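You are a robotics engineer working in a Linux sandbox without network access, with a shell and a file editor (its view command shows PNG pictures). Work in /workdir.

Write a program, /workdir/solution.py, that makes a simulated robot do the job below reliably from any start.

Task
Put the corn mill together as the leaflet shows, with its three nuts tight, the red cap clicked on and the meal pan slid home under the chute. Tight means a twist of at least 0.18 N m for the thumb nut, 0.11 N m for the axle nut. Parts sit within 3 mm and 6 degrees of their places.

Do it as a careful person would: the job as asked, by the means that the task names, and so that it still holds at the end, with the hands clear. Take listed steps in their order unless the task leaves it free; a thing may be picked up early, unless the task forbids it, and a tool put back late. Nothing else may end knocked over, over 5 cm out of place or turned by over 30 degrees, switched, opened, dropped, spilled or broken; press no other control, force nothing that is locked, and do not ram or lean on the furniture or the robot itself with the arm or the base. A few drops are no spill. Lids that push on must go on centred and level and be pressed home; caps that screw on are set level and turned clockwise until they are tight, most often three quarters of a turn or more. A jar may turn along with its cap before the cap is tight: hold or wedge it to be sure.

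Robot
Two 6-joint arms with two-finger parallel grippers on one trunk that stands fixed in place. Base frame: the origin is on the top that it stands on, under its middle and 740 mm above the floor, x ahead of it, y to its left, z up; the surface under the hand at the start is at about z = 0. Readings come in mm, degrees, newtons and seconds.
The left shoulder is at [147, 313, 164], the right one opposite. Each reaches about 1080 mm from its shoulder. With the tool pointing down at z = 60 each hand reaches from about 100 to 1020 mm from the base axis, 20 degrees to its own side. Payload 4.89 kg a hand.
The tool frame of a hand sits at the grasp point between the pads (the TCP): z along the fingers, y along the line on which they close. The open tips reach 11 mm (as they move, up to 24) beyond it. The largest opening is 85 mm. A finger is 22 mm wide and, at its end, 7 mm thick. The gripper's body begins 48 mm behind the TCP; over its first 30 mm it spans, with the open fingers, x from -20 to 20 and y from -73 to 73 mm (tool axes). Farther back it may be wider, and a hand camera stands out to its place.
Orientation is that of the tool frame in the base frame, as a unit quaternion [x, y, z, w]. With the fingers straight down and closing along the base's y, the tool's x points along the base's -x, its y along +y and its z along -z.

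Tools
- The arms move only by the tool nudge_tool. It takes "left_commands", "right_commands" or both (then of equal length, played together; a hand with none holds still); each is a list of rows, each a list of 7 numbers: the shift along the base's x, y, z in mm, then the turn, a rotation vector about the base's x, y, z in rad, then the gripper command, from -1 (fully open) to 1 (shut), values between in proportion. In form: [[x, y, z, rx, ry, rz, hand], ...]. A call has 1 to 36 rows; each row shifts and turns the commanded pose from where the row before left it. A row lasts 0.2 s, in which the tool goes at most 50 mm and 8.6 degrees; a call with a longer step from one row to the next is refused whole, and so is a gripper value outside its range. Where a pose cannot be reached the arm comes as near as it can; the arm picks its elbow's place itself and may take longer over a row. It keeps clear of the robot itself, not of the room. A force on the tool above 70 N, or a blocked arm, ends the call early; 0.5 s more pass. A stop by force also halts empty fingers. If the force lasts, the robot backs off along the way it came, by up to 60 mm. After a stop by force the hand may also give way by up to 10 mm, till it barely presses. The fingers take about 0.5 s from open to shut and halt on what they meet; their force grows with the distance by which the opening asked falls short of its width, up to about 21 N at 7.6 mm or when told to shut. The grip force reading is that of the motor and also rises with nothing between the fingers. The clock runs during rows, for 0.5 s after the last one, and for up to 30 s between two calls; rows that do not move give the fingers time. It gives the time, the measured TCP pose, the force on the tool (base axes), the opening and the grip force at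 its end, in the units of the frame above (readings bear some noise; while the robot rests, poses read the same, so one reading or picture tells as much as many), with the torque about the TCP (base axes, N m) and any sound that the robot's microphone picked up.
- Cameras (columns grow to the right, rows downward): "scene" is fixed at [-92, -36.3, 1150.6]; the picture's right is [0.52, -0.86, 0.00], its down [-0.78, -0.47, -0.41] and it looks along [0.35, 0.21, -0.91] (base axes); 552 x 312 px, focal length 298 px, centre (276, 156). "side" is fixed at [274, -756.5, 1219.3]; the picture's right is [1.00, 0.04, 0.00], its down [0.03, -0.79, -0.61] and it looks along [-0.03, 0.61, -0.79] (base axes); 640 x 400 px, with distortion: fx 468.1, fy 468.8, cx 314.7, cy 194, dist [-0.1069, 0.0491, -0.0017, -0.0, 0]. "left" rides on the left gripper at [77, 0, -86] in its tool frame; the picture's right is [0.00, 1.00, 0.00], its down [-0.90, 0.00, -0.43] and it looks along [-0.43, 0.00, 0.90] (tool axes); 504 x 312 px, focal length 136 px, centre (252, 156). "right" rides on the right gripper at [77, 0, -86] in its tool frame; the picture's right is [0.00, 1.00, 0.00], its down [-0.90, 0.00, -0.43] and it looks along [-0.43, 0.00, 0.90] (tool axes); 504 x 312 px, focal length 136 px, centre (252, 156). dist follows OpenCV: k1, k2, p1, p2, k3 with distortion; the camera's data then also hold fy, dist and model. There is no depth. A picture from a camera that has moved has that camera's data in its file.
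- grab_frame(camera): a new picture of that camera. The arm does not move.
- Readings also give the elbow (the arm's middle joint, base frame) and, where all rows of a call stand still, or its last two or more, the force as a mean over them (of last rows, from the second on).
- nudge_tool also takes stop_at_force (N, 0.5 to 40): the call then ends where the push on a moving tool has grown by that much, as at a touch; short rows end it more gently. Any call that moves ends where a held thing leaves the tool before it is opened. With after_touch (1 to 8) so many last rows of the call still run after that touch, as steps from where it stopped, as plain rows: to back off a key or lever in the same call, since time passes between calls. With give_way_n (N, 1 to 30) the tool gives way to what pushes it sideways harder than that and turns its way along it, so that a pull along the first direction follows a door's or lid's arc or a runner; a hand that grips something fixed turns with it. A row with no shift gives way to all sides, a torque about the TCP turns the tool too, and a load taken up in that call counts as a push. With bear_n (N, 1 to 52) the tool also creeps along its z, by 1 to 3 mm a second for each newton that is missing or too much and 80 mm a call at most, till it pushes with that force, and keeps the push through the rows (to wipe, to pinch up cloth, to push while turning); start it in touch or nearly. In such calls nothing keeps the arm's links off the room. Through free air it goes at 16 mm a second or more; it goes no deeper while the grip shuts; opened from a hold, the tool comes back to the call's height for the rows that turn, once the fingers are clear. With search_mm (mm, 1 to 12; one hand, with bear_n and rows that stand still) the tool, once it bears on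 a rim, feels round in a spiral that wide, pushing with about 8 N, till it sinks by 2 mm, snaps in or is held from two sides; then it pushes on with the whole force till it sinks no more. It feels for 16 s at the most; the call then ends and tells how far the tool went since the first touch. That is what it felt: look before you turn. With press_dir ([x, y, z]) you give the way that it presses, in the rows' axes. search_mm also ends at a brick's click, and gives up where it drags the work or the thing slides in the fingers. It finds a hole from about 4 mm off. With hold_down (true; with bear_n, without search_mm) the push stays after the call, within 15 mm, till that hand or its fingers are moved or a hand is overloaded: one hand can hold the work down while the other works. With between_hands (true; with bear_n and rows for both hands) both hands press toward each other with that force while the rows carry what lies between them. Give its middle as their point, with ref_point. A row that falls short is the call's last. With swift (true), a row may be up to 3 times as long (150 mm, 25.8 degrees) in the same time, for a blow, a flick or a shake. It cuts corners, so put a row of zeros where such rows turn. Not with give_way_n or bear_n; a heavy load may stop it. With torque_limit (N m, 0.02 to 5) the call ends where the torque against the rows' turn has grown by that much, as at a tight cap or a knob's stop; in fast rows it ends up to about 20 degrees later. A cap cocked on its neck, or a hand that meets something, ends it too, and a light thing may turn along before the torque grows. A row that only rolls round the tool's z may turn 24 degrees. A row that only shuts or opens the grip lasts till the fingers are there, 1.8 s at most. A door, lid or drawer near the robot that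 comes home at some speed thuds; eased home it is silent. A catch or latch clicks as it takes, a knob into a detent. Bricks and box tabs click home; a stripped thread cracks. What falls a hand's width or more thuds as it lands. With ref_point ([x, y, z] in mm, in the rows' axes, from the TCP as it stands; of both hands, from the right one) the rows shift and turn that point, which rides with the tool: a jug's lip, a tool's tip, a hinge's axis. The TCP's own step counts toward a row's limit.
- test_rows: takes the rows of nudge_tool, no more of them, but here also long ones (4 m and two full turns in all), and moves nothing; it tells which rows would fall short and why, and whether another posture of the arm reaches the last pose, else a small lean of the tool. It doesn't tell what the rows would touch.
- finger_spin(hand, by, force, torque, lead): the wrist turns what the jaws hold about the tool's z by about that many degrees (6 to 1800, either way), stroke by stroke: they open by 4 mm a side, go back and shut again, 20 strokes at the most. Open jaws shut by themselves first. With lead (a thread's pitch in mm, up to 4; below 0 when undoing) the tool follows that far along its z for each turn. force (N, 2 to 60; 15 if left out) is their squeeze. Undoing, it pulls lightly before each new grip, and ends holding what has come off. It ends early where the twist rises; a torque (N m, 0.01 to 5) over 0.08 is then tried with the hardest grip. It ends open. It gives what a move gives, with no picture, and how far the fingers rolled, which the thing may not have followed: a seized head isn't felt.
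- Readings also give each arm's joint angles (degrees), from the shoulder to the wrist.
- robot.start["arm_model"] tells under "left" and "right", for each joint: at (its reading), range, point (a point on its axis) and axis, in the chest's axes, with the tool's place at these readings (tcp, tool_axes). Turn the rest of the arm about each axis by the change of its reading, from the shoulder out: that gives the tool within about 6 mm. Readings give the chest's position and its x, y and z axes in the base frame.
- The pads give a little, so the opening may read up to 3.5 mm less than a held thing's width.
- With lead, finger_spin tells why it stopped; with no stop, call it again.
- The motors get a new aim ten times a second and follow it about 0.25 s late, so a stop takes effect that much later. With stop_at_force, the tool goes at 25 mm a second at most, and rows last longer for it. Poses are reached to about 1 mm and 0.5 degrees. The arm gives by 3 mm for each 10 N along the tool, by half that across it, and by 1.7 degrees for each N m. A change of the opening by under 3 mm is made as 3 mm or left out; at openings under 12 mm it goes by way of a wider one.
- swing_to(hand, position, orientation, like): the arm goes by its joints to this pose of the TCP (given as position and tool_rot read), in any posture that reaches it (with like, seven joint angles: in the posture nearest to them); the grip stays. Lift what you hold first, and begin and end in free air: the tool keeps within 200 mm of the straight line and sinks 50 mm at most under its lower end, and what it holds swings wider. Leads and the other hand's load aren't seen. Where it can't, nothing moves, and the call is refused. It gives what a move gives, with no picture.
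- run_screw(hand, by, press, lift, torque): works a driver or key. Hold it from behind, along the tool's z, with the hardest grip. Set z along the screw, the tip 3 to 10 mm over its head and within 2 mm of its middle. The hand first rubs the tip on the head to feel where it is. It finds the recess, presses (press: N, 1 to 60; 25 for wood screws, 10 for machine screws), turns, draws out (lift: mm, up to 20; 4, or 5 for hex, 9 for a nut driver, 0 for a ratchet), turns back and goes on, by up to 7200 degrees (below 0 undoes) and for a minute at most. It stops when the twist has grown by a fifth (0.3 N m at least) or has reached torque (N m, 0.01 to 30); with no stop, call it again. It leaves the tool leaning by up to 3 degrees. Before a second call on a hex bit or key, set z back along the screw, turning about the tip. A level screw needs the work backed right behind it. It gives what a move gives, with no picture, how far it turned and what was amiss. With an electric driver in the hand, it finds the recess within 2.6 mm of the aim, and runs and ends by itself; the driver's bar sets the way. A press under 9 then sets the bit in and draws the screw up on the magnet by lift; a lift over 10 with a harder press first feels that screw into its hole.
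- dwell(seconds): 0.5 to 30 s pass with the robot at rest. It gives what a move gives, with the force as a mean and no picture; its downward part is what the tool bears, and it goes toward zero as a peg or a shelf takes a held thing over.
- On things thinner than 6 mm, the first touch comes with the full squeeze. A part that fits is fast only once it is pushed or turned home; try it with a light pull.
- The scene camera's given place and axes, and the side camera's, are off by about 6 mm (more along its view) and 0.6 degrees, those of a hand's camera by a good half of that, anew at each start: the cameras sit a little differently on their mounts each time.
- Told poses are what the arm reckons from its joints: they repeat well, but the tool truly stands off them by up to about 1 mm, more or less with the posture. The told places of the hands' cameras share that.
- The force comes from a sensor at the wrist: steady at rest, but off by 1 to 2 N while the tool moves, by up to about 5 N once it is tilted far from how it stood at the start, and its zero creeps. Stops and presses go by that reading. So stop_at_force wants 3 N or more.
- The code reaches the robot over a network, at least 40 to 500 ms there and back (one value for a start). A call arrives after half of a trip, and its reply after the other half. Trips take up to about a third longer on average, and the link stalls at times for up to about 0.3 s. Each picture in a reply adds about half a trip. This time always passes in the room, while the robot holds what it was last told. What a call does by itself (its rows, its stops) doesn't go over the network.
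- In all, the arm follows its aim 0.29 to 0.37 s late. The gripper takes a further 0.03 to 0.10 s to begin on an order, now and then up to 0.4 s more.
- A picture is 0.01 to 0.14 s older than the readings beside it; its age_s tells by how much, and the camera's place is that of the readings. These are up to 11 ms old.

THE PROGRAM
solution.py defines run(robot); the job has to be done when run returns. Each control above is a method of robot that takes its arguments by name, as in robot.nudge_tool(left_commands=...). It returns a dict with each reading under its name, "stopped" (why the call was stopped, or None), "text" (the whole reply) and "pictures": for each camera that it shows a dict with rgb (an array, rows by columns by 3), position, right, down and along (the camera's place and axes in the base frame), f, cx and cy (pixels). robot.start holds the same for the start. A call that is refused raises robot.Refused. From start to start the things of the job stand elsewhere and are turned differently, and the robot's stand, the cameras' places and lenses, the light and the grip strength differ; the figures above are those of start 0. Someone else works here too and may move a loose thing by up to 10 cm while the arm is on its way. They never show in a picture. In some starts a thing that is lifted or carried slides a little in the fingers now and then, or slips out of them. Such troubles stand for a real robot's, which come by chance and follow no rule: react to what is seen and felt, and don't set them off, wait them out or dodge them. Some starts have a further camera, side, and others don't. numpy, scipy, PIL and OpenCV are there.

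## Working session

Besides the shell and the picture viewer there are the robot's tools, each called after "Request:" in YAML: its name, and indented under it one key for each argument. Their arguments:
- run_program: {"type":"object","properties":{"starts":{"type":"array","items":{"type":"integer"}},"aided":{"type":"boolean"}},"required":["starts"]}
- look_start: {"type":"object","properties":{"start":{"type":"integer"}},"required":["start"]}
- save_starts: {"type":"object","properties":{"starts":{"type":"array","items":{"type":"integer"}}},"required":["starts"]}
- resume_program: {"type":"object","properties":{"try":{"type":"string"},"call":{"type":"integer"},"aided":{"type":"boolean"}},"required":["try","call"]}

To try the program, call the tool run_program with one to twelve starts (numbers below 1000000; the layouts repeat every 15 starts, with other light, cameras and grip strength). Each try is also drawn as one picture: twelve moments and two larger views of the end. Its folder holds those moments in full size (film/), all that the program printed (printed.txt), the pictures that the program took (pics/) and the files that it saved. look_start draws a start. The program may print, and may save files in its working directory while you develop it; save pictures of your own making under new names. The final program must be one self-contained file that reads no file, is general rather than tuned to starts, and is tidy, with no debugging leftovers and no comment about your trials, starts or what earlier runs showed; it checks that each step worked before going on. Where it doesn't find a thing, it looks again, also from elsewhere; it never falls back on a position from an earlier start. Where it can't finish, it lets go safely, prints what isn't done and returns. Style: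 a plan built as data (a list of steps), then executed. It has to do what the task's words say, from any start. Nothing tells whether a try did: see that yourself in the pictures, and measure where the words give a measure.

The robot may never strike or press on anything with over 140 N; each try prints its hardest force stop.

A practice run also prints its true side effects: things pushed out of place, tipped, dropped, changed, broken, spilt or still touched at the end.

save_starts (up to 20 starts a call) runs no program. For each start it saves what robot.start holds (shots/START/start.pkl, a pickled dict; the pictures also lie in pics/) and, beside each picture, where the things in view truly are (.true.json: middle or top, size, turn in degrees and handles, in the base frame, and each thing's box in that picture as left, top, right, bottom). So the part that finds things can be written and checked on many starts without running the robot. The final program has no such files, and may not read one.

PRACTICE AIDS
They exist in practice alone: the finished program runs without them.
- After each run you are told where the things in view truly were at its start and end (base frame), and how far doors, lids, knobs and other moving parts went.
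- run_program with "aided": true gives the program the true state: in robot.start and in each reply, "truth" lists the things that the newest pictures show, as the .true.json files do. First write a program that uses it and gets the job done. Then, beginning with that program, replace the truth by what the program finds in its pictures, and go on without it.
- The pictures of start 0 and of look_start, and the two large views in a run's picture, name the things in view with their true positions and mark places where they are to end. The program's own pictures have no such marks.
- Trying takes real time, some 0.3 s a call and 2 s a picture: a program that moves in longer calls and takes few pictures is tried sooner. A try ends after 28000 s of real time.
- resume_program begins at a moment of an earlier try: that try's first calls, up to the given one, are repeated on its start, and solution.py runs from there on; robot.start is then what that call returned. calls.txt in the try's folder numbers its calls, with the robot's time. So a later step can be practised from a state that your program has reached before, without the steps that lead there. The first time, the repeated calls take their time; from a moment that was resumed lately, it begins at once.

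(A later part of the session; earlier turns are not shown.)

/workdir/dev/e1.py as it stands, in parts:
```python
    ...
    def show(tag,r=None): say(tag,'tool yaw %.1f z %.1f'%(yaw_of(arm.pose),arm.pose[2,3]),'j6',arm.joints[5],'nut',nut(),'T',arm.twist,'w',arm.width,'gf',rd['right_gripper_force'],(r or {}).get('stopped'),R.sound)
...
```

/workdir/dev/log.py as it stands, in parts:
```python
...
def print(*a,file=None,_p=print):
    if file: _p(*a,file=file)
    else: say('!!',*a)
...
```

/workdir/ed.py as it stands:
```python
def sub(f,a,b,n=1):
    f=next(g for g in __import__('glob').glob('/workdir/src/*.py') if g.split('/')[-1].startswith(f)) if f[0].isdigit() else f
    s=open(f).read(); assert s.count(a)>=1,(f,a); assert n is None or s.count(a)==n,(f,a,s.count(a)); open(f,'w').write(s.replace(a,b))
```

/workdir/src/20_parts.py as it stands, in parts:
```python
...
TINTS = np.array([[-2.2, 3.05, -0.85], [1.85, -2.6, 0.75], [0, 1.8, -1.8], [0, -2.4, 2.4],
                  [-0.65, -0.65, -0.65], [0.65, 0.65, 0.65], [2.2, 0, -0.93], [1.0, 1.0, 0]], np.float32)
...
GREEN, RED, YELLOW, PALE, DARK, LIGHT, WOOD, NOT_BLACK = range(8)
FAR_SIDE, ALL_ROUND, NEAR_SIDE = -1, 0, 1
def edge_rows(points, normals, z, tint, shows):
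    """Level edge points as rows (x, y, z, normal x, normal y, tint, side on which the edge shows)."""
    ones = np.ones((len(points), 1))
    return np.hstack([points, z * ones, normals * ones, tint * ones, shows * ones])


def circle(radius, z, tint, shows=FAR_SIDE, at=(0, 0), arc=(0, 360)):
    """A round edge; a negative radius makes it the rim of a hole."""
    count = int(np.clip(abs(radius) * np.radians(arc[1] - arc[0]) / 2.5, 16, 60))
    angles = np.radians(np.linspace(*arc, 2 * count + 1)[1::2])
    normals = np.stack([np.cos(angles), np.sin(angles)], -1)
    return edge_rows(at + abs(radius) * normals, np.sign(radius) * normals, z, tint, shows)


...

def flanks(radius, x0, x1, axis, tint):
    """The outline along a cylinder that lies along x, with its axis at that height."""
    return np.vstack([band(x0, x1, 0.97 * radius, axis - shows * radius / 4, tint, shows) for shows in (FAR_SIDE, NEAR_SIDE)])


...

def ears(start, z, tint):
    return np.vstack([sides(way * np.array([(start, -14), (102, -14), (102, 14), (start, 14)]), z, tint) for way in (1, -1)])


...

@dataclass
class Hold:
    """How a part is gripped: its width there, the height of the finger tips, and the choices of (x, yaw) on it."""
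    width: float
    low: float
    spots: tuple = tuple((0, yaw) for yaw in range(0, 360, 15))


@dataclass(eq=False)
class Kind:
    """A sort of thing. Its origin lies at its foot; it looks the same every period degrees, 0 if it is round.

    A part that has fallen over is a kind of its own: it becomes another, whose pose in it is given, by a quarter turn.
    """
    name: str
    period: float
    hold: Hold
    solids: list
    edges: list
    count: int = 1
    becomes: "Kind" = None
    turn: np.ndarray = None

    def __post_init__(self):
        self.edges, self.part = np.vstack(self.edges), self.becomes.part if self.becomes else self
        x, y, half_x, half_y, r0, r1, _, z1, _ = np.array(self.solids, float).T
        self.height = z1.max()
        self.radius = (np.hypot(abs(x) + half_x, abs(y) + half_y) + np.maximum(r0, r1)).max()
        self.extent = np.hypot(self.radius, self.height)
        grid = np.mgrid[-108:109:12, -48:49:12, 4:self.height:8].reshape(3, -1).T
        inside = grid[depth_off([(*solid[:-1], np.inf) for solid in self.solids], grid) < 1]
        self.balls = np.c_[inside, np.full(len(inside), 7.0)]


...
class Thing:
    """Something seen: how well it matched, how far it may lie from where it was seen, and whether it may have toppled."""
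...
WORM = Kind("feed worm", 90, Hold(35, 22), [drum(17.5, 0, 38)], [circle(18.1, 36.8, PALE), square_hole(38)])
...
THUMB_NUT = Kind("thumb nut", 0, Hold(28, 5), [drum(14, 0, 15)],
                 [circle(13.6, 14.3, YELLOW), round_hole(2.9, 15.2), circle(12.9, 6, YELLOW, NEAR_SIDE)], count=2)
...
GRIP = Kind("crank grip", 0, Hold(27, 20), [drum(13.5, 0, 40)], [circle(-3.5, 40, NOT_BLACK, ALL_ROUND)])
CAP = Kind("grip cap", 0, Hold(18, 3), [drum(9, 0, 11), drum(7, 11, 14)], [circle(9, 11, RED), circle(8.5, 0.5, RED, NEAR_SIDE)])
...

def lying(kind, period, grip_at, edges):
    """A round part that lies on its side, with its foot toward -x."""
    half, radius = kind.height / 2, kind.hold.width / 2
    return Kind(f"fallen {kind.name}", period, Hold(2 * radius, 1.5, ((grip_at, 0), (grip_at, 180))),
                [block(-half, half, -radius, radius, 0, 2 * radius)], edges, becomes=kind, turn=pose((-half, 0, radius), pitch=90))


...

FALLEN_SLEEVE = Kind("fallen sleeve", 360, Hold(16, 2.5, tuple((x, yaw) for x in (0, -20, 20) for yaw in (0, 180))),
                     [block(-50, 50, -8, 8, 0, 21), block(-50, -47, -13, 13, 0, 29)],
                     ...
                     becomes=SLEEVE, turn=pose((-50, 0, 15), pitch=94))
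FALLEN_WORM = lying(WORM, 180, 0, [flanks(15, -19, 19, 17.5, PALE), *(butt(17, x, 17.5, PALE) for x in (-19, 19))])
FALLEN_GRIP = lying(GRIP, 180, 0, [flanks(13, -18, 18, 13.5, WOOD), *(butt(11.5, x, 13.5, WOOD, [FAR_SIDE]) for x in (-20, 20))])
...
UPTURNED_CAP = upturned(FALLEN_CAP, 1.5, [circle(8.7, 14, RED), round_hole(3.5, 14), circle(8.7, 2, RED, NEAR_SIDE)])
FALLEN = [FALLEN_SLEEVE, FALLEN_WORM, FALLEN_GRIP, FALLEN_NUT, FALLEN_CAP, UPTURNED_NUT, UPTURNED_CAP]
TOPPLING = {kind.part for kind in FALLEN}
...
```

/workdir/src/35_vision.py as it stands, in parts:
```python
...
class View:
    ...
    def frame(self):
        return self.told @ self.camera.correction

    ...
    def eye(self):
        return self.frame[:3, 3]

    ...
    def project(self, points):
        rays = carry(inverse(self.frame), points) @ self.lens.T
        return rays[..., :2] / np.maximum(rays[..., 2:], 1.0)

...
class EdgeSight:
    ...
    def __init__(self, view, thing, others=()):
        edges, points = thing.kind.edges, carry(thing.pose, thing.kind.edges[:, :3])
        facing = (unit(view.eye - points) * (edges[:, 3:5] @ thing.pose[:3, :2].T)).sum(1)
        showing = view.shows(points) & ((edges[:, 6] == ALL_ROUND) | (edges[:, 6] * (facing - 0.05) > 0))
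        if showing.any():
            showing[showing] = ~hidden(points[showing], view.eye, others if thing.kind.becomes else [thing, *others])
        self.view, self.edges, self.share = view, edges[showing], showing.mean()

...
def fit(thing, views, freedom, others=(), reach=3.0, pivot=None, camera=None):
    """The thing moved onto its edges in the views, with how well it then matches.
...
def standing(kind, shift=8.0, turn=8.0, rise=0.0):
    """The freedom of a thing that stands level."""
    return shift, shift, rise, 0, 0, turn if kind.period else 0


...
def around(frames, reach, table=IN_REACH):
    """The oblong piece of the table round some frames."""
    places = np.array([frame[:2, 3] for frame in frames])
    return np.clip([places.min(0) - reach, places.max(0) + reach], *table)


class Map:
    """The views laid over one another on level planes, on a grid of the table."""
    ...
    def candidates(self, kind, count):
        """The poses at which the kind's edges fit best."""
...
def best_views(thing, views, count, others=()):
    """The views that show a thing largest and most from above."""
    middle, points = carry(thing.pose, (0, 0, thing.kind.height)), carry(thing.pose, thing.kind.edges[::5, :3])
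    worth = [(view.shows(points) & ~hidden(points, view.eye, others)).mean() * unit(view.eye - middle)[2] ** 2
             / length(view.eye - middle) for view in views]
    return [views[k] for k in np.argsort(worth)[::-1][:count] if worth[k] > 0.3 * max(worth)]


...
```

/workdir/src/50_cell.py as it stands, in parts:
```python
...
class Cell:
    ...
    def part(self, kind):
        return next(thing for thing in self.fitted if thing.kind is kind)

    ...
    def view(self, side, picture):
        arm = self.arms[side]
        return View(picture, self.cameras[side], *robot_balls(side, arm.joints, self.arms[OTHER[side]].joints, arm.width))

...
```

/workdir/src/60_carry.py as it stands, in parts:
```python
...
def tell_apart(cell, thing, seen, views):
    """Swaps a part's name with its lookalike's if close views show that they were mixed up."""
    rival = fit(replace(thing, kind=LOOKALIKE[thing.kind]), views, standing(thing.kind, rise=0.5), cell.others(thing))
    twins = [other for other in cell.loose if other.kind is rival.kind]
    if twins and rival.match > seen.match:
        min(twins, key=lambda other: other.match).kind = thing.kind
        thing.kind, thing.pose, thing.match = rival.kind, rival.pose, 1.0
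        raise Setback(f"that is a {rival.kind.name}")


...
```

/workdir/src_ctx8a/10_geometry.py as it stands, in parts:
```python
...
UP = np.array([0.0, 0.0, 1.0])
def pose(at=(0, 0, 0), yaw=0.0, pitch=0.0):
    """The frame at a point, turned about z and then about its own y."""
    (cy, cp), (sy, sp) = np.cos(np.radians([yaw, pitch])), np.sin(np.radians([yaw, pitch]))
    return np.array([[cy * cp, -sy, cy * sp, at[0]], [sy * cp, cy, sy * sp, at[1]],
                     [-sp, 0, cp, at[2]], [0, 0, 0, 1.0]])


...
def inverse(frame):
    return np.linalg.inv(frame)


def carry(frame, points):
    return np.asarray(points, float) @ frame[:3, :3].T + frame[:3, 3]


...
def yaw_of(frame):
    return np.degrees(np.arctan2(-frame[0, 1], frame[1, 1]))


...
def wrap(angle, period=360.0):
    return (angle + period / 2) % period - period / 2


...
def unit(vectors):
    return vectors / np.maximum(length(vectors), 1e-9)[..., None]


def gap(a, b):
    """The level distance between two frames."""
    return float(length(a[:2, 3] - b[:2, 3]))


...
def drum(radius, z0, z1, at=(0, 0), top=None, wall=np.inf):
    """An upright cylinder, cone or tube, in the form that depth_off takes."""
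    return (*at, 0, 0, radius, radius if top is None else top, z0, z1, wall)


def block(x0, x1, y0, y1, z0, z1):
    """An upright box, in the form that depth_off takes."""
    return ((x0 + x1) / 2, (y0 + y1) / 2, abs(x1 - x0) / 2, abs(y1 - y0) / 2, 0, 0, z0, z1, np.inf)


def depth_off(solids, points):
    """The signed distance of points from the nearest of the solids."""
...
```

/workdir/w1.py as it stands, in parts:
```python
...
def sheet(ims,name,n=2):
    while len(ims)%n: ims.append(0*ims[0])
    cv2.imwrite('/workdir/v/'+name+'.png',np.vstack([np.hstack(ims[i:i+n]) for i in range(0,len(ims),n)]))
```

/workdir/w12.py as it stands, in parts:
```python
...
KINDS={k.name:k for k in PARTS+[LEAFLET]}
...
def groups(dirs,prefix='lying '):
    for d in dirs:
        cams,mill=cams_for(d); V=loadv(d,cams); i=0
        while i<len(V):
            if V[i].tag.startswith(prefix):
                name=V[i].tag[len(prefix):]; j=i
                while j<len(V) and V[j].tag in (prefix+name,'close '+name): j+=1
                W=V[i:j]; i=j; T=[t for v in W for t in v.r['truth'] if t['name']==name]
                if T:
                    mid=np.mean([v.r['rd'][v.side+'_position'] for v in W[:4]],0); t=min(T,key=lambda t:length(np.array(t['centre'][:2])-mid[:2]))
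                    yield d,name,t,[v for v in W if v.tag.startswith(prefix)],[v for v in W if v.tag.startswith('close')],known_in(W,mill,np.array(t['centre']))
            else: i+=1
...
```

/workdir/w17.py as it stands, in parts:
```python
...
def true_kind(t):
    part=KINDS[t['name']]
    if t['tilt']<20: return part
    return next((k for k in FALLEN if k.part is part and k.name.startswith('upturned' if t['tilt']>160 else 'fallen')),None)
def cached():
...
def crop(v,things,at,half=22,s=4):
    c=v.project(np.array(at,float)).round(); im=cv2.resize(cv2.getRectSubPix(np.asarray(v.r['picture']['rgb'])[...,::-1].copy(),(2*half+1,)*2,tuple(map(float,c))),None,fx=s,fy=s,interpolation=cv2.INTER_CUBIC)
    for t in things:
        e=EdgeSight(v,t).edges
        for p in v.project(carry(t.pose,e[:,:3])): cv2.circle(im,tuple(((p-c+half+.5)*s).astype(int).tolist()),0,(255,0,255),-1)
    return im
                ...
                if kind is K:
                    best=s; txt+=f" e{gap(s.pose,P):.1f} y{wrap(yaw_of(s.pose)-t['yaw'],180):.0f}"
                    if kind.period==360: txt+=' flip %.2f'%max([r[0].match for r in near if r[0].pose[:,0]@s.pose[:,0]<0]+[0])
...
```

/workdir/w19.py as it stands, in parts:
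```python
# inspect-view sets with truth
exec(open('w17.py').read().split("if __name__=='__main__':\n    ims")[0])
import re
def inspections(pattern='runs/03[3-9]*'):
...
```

View /workdir/v/w19.png

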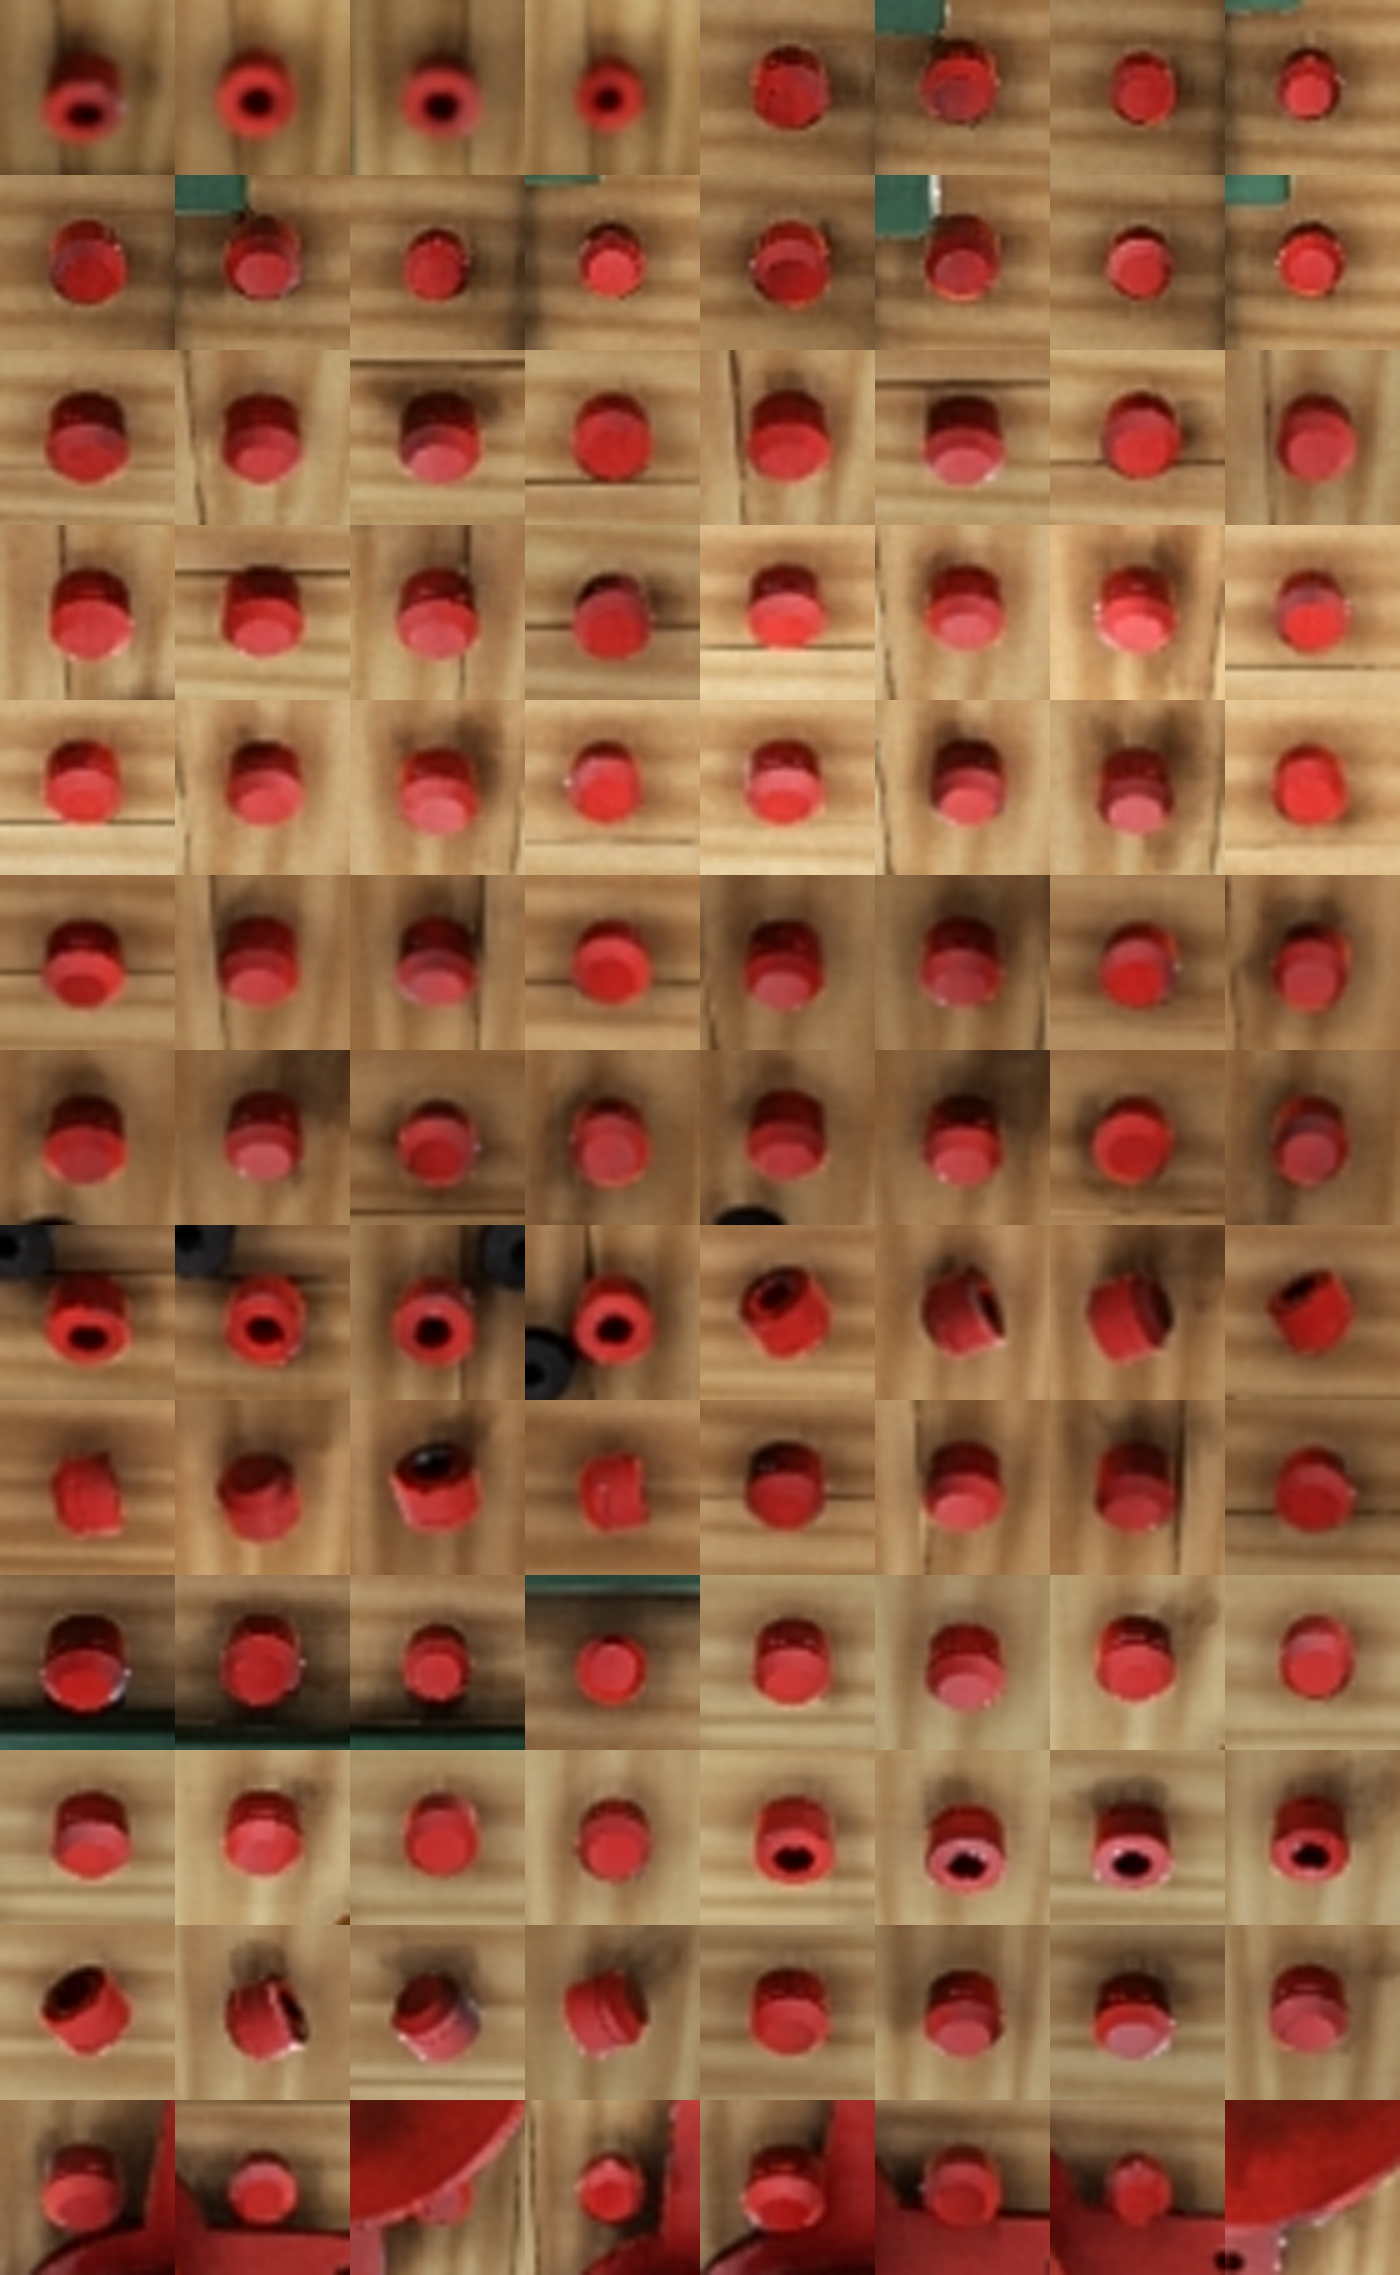

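```bash
cd /workdir && cp -r src src_ctx9a && python - <<'EOF'
import re
from ed import sub
s=open('/workdir/src/20_parts.py').read()
a=s.index('def flanks('); b=s.index('def ears(')
s=s[:a]+'''def outline(solids, bore, way):
    """Points and normals along the outline of a round part and the mouths of its bore, as seen from one way."""
    aside, rows = unit(np.cross(UP, way + 1e-6)), []
    for *_, r0, r1, z0, z1, _ in solids:
        for sign in (1, -1):
            ends = np.array([[*(sign * radius * aside + z * UP), *(sign * aside)] for radius, z in ((r0, z0), (r1, z1))])
            rows += [np.linspace(*ends, 2 * int((z1 - z0) / 2.5) + 1)[1::2], rim(r0, z0, sign * way), rim(r1, z1, sign * way)]
    rows = np.vstack(rows)
    rays = (rows[:, :3] + 0.4 * rows[:, 3:])[:, None] + np.arange(-30, 30, 0.7)[:, None] * way
    mouths = [rim(-radius, z, -np.sign(way[2]) * way) for radius, z in bore if way[2] * (z - 1) > 0 and abs(way[2]) > 0.35]
    return np.vstack([rows[depth_off(solids, rays).min(1) > 0.25], *mouths])


def rim(radius, z, way):
    points = circle(radius, z, LIGHT)
    return np.c_[points[:, :3], unit(np.cross(way, np.cross(UP, points[:, 3:5] @ np.eye(2, 3))))]


'''+s[b:]
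a=s.index('def lying('); b=s.index('FALLEN_SLEEVE =')
s=s[:a]+'''@dataclass
class Turned:
    """A round part's exact shape: its drums, the (radius, height) of the mouths of its bore, and its colour."""
    solids: list
    bore: list
    tint: int

    def edges(self, frame, eye):
        """Its edges as seen from the eye, when it lies in that frame."""
        rows = outline(self.solids, self.bore, unit(carry(inverse(frame), eye) - np.ptp(np.array(self.solids)[:, 6:8]) / 2 * UP))
        return edge_rows(carry(frame, rows[:, :3])[:, :2], unit(rows[:, 3:] @ frame[:2, :3].T), carry(frame, rows[:, :3])[:, 2:], self.tint, ALL_ROUND)


def toppled(name, period, grip_at, solid, becomes, turn, shape):
    upright = turn @ becomes.upright
    edges = shape.edges(upright, (0, 1, 1e3))
    edges[:, 2] = np.round(edges[:, 2] / 4.5) * 4.5
    return Kind(name, period, Hold(becomes.hold.width, 1.5, ((grip_at, 0), (grip_at, 180))), [solid], [edges], becomes=becomes, turn=turn, shape=shape)


def lying(kind, period, grip_at, shape):
    """A round part that lies on its side, with its foot toward -x."""
    half, radius = kind.height / 2, kind.hold.width / 2
    return toppled(f"fallen {kind.name}", period, grip_at, block(-half, half, -radius, radius, 0, 2 * radius), kind, pose((-half, 0, radius), pitch=90), shape)


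def upturned(fallen, grip_at):
    """A round part that stands on its head, and is laid on its side first."""
    height, radius = fallen.part.height, fallen.hold.width / 2
    return toppled(f"upturned {fallen.part.name}", 30, grip_at, drum(radius, 0, height), fallen, pose((-radius, 0, height / 2), pitch=90), fallen.shape)


'''+s[b:]
a=s.index('FALLEN_WORM ='); b=s.index('FALLEN = [')
s=s[:a]+'''FALLEN_WORM = lying(WORM, 180, 0, Turned([drum(15.5, 0, 38)], [], PALE))
FALLEN_GRIP = lying(GRIP, 180, 0, Turned([drum(11.7, 0, 13, top=13.5), drum(13.5, 13, 27), drum(13.5, 27, 40, top=11.7)], [], WOOD))
FALLEN_NUT = lying(THUMB_NUT, 360, 4, Turned([drum(8, 0, 6), drum(13.6, 6, 15)], [(3, 0), (3, 15)], YELLOW))
FALLEN_CAP = lying(CAP, 360, 2, Turned([drum(9, 0, 11), drum(9, 11, 14, top=6)], [(4.3, 0)], RED))
UPTURNED_NUT, UPTURNED_CAP = upturned(FALLEN_NUT, -3), upturned(FALLEN_CAP, 1.5)
'''+s[b:]
open('/workdir/src/20_parts.py','w').write(s)
sub('20','''    turn: np.ndarray = None

''','''    turn: np.ndarray = None
    shape: "Turned" = None

''')
sub('20','''        x, y, half_x, half_y, r0, r1, _, z1, _ = np.array(self.solids''','''        self.upright = self.turn @ self.becomes.upright if self.becomes else pose()
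        x, y, half_x, half_y, r0, r1, _, z1, _ = np.array(self.solids''')
sub('35','''        edges, points = thing.kind.edges, carry(thing.pose, thing.kind.edges[:, :3])
''','''        kind = thing.kind
        edges = kind.shape.edges(kind.upright, carry(inverse(thing.pose), view.eye)) if kind.shape else kind.edges
        points = carry(thing.pose, edges[:, :3])
''')
sub('35','others if thing.kind.becomes else','others if kind.becomes else')
EOF
cat > w20.py <<'EOF'
exec(open('w19.py').read().split("if __name__=='__main__':\n    ims=[]; seen")[0])
def true_thing(t):
    K=true_kind(t); return Thing(K,pose((*t['centre'][:2],0),t['yaw']+90))
def table(name,which,show=lambda t:True,half=17):
    ims=[]; seen=set(); bad=0; n=0
    data=[(d,nm,t,(A if which=='close' else B),known) for d,nm,t,A,B,known in inspections() if nm==name]
    if which=='far': data+=[(d,nm,t,A,known) for d,nm,t,A,B,known in cached() if nm==name]
    for d,nm,t,A,known in data:
        key=(d,tuple(t['centre'])); K=true_kind(t) or KINDS[nm]
        if key in seen or len(A)<2: continue
        seen.add(key); P=pose((*t['centre'][:2],0)); M=Map(A,2.,known,around([P],40)); out=[]; best={}
        for kind in [K.part]+[k for k in FALLEN if k.part is K.part]:
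            g=M.candidates(kind,1)[0]; R=[]
            for yaw in (range(0,kind.period,90) if kind.becomes else [0]):
                R.append(fit(replace(g,pose=g.pose@pose(yaw=yaw)),best_views(g,A,4,known),standing(kind),known,reach=2))
            R.sort(key=lambda s:-s.match); s=best[kind]=R[0]
            out.append(kind.name.split()[0][:4]+('*' if kind is K else ' ')+f"{s.match:.2f}({g.match:.2f})"+(f" e{gap(s.pose,P):.1f}" if kind is K else '')+(f" y{wrap(yaw_of(s.pose)-t['yaw']-90,kind.period):.0f} 2nd {R[1].match:.2f}" if kind is K and kind.period>90 else ''))
        margin=best[K].match-max(s.match for k,s in best.items() if k is not K); bad+=margin<0; n+=1
        if show(t) or margin<.06:
            print(d[-3:],' | '.join(out),'%.2f'%margin,'BAD'*int(margin<0)); ims+=[crop(v,[best[K]],t['centre'],half,180//(2*half+1)) for v in (A*4)[:4]]
    print(name,which,bad,'bad of',n); ims and sheet(ims,'w20',8)
if __name__=='__main__':
    table(sys.argv[1],sys.argv[2],eval('lambda t:'+sys.argv[3]),int(sys.argv[4]) if len(sys.argv)>4 else 17)
EOF
sed -i 's/cv2.circle(im,tuple(((p-c+half+.5)\*s).astype(int).tolist()),0,(255,0,255),-1)/cv2.circle(im,tuple(((p-c+half+.5)*s).astype(int).tolist()),1,(255,255,0),-1)/' w17.py; rm -f /tmp/groups.pkl; time python w20.py "grip cap" close "t['tilt']>20"
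```

```text
t60 grip 0.42(0.66) | fall 0.41(0.49) | uptu*0.38(0.47) e0.9 -0.03 BAD
t66 grip 0.37(0.60) | fall 0.55(0.50) | uptu*0.54(0.50) e0.8 -0.02 BAD
t66 grip 0.27(0.62) | fall*0.36(0.45) e0.9 y-27 2nd 0.32 | uptu 0.21(0.39) 0.09 
t66 grip 0.20(0.65) | fall*0.54(0.59) e0.7 y163 2nd 0.36 | uptu 0.16(0.45) 0.35 
t67 grip*0.46(0.78) e1.7 | fall 0.51(0.62) | uptu 0.43(0.58) -0.05 BAD
t67 grip 0.20(0.45) | fall 0.57(0.40) | uptu*0.52(0.50) e1.4 -0.05 BAD
t67 grip 0.19(0.49) | fall*0.37(0.36) e1.0 y159 2nd 0.33 | uptu 0.20(0.30) 0.17 
t69 grip*0.45(0.69) e1.2 | fall 0.43(0.51) | uptu 0.35(0.48) 0.01 
grip cap close 4 bad of 26
real	0m11.957s
user	0m10.325s
sys	0m1.530s
```

View /workdir/v/w20.png

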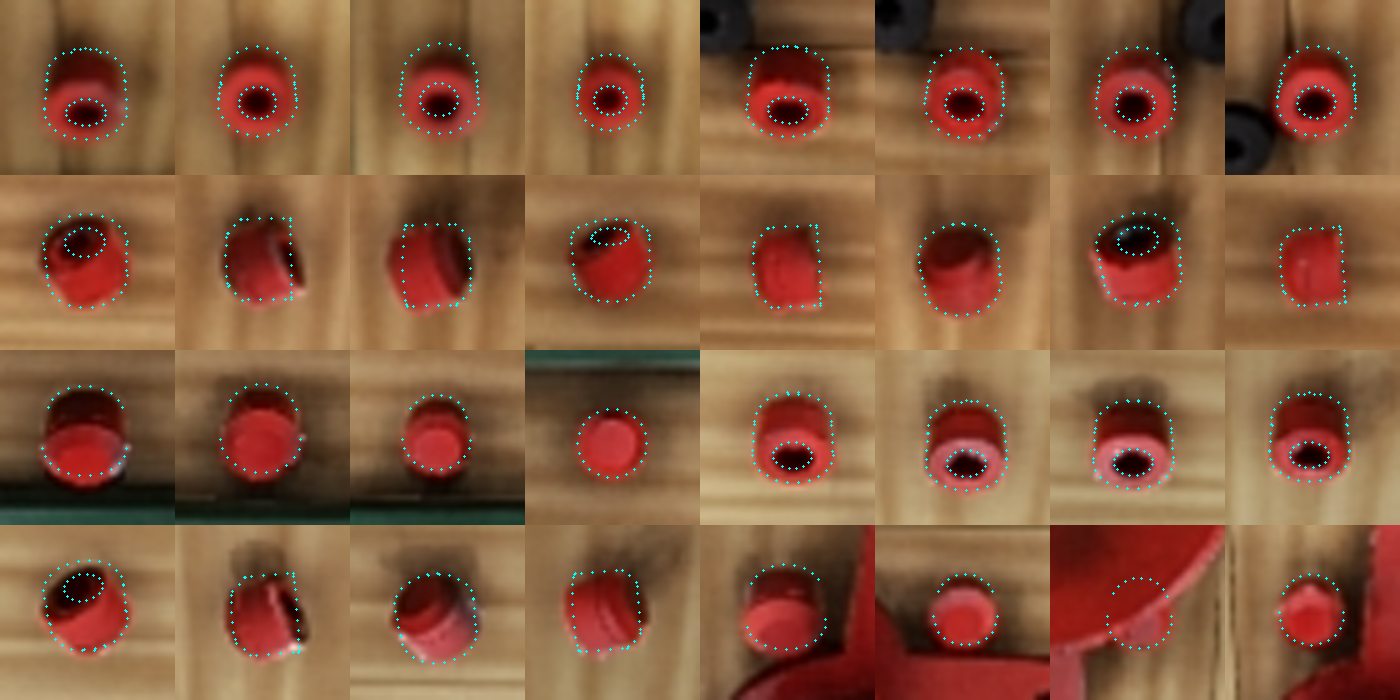

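```bash
cd /workdir && cat > w21.py <<'EOF'
exec(open('w20.py').read().split("if __name__=='__main__':\n    table")[0])
name=sys.argv[1]; seen=set(); D=[]
for d,nm,t,A,B,known in inspections():
    if nm==name and (d,tuple(t['centre'])) not in seen and len(A)>2: seen.add((d,tuple(t['centre']))); D.append((d,t,A,known))
# mean profile across the true outline for raw and normalised tint
PART=KINDS[name]; F=next(k for k in FALLEN if k.part is PART)
ims=[]
for d,t,A,known in D[::3]+[x for x in D if x[1]['tilt']>20][:6]:
    for v in A[:2]:
        c=v.project(np.array(t['centre'],float)).round(); p=cv2.getRectSubPix(v.image,(35,35),tuple(map(float,c))); T=TINTS[F.shape.tint]
        for x in (p@T,(p@T)/(p.mean(-1)+.05),(p@T)/(p.max(-1)+.05)):
            ims.append(cv2.resize((x/np.percentile(x,97)*220).clip(0,255).astype(np.uint8),None,fx=3,fy=3,interpolation=cv2.INTER_CUBIC))
sheet(ims,'w21',12)
EOF
python w21.py "grip cap"; cp v/w21.png v/w21a.png; python w21.py "thumb nut"; python -c "
import cv2,numpy as np
cv2.imwrite('v/w21.png',np.vstack([cv2.imread('v/w21a.png'),cv2.imread('v/w21.png')]))"
```

```text
(no output)
```

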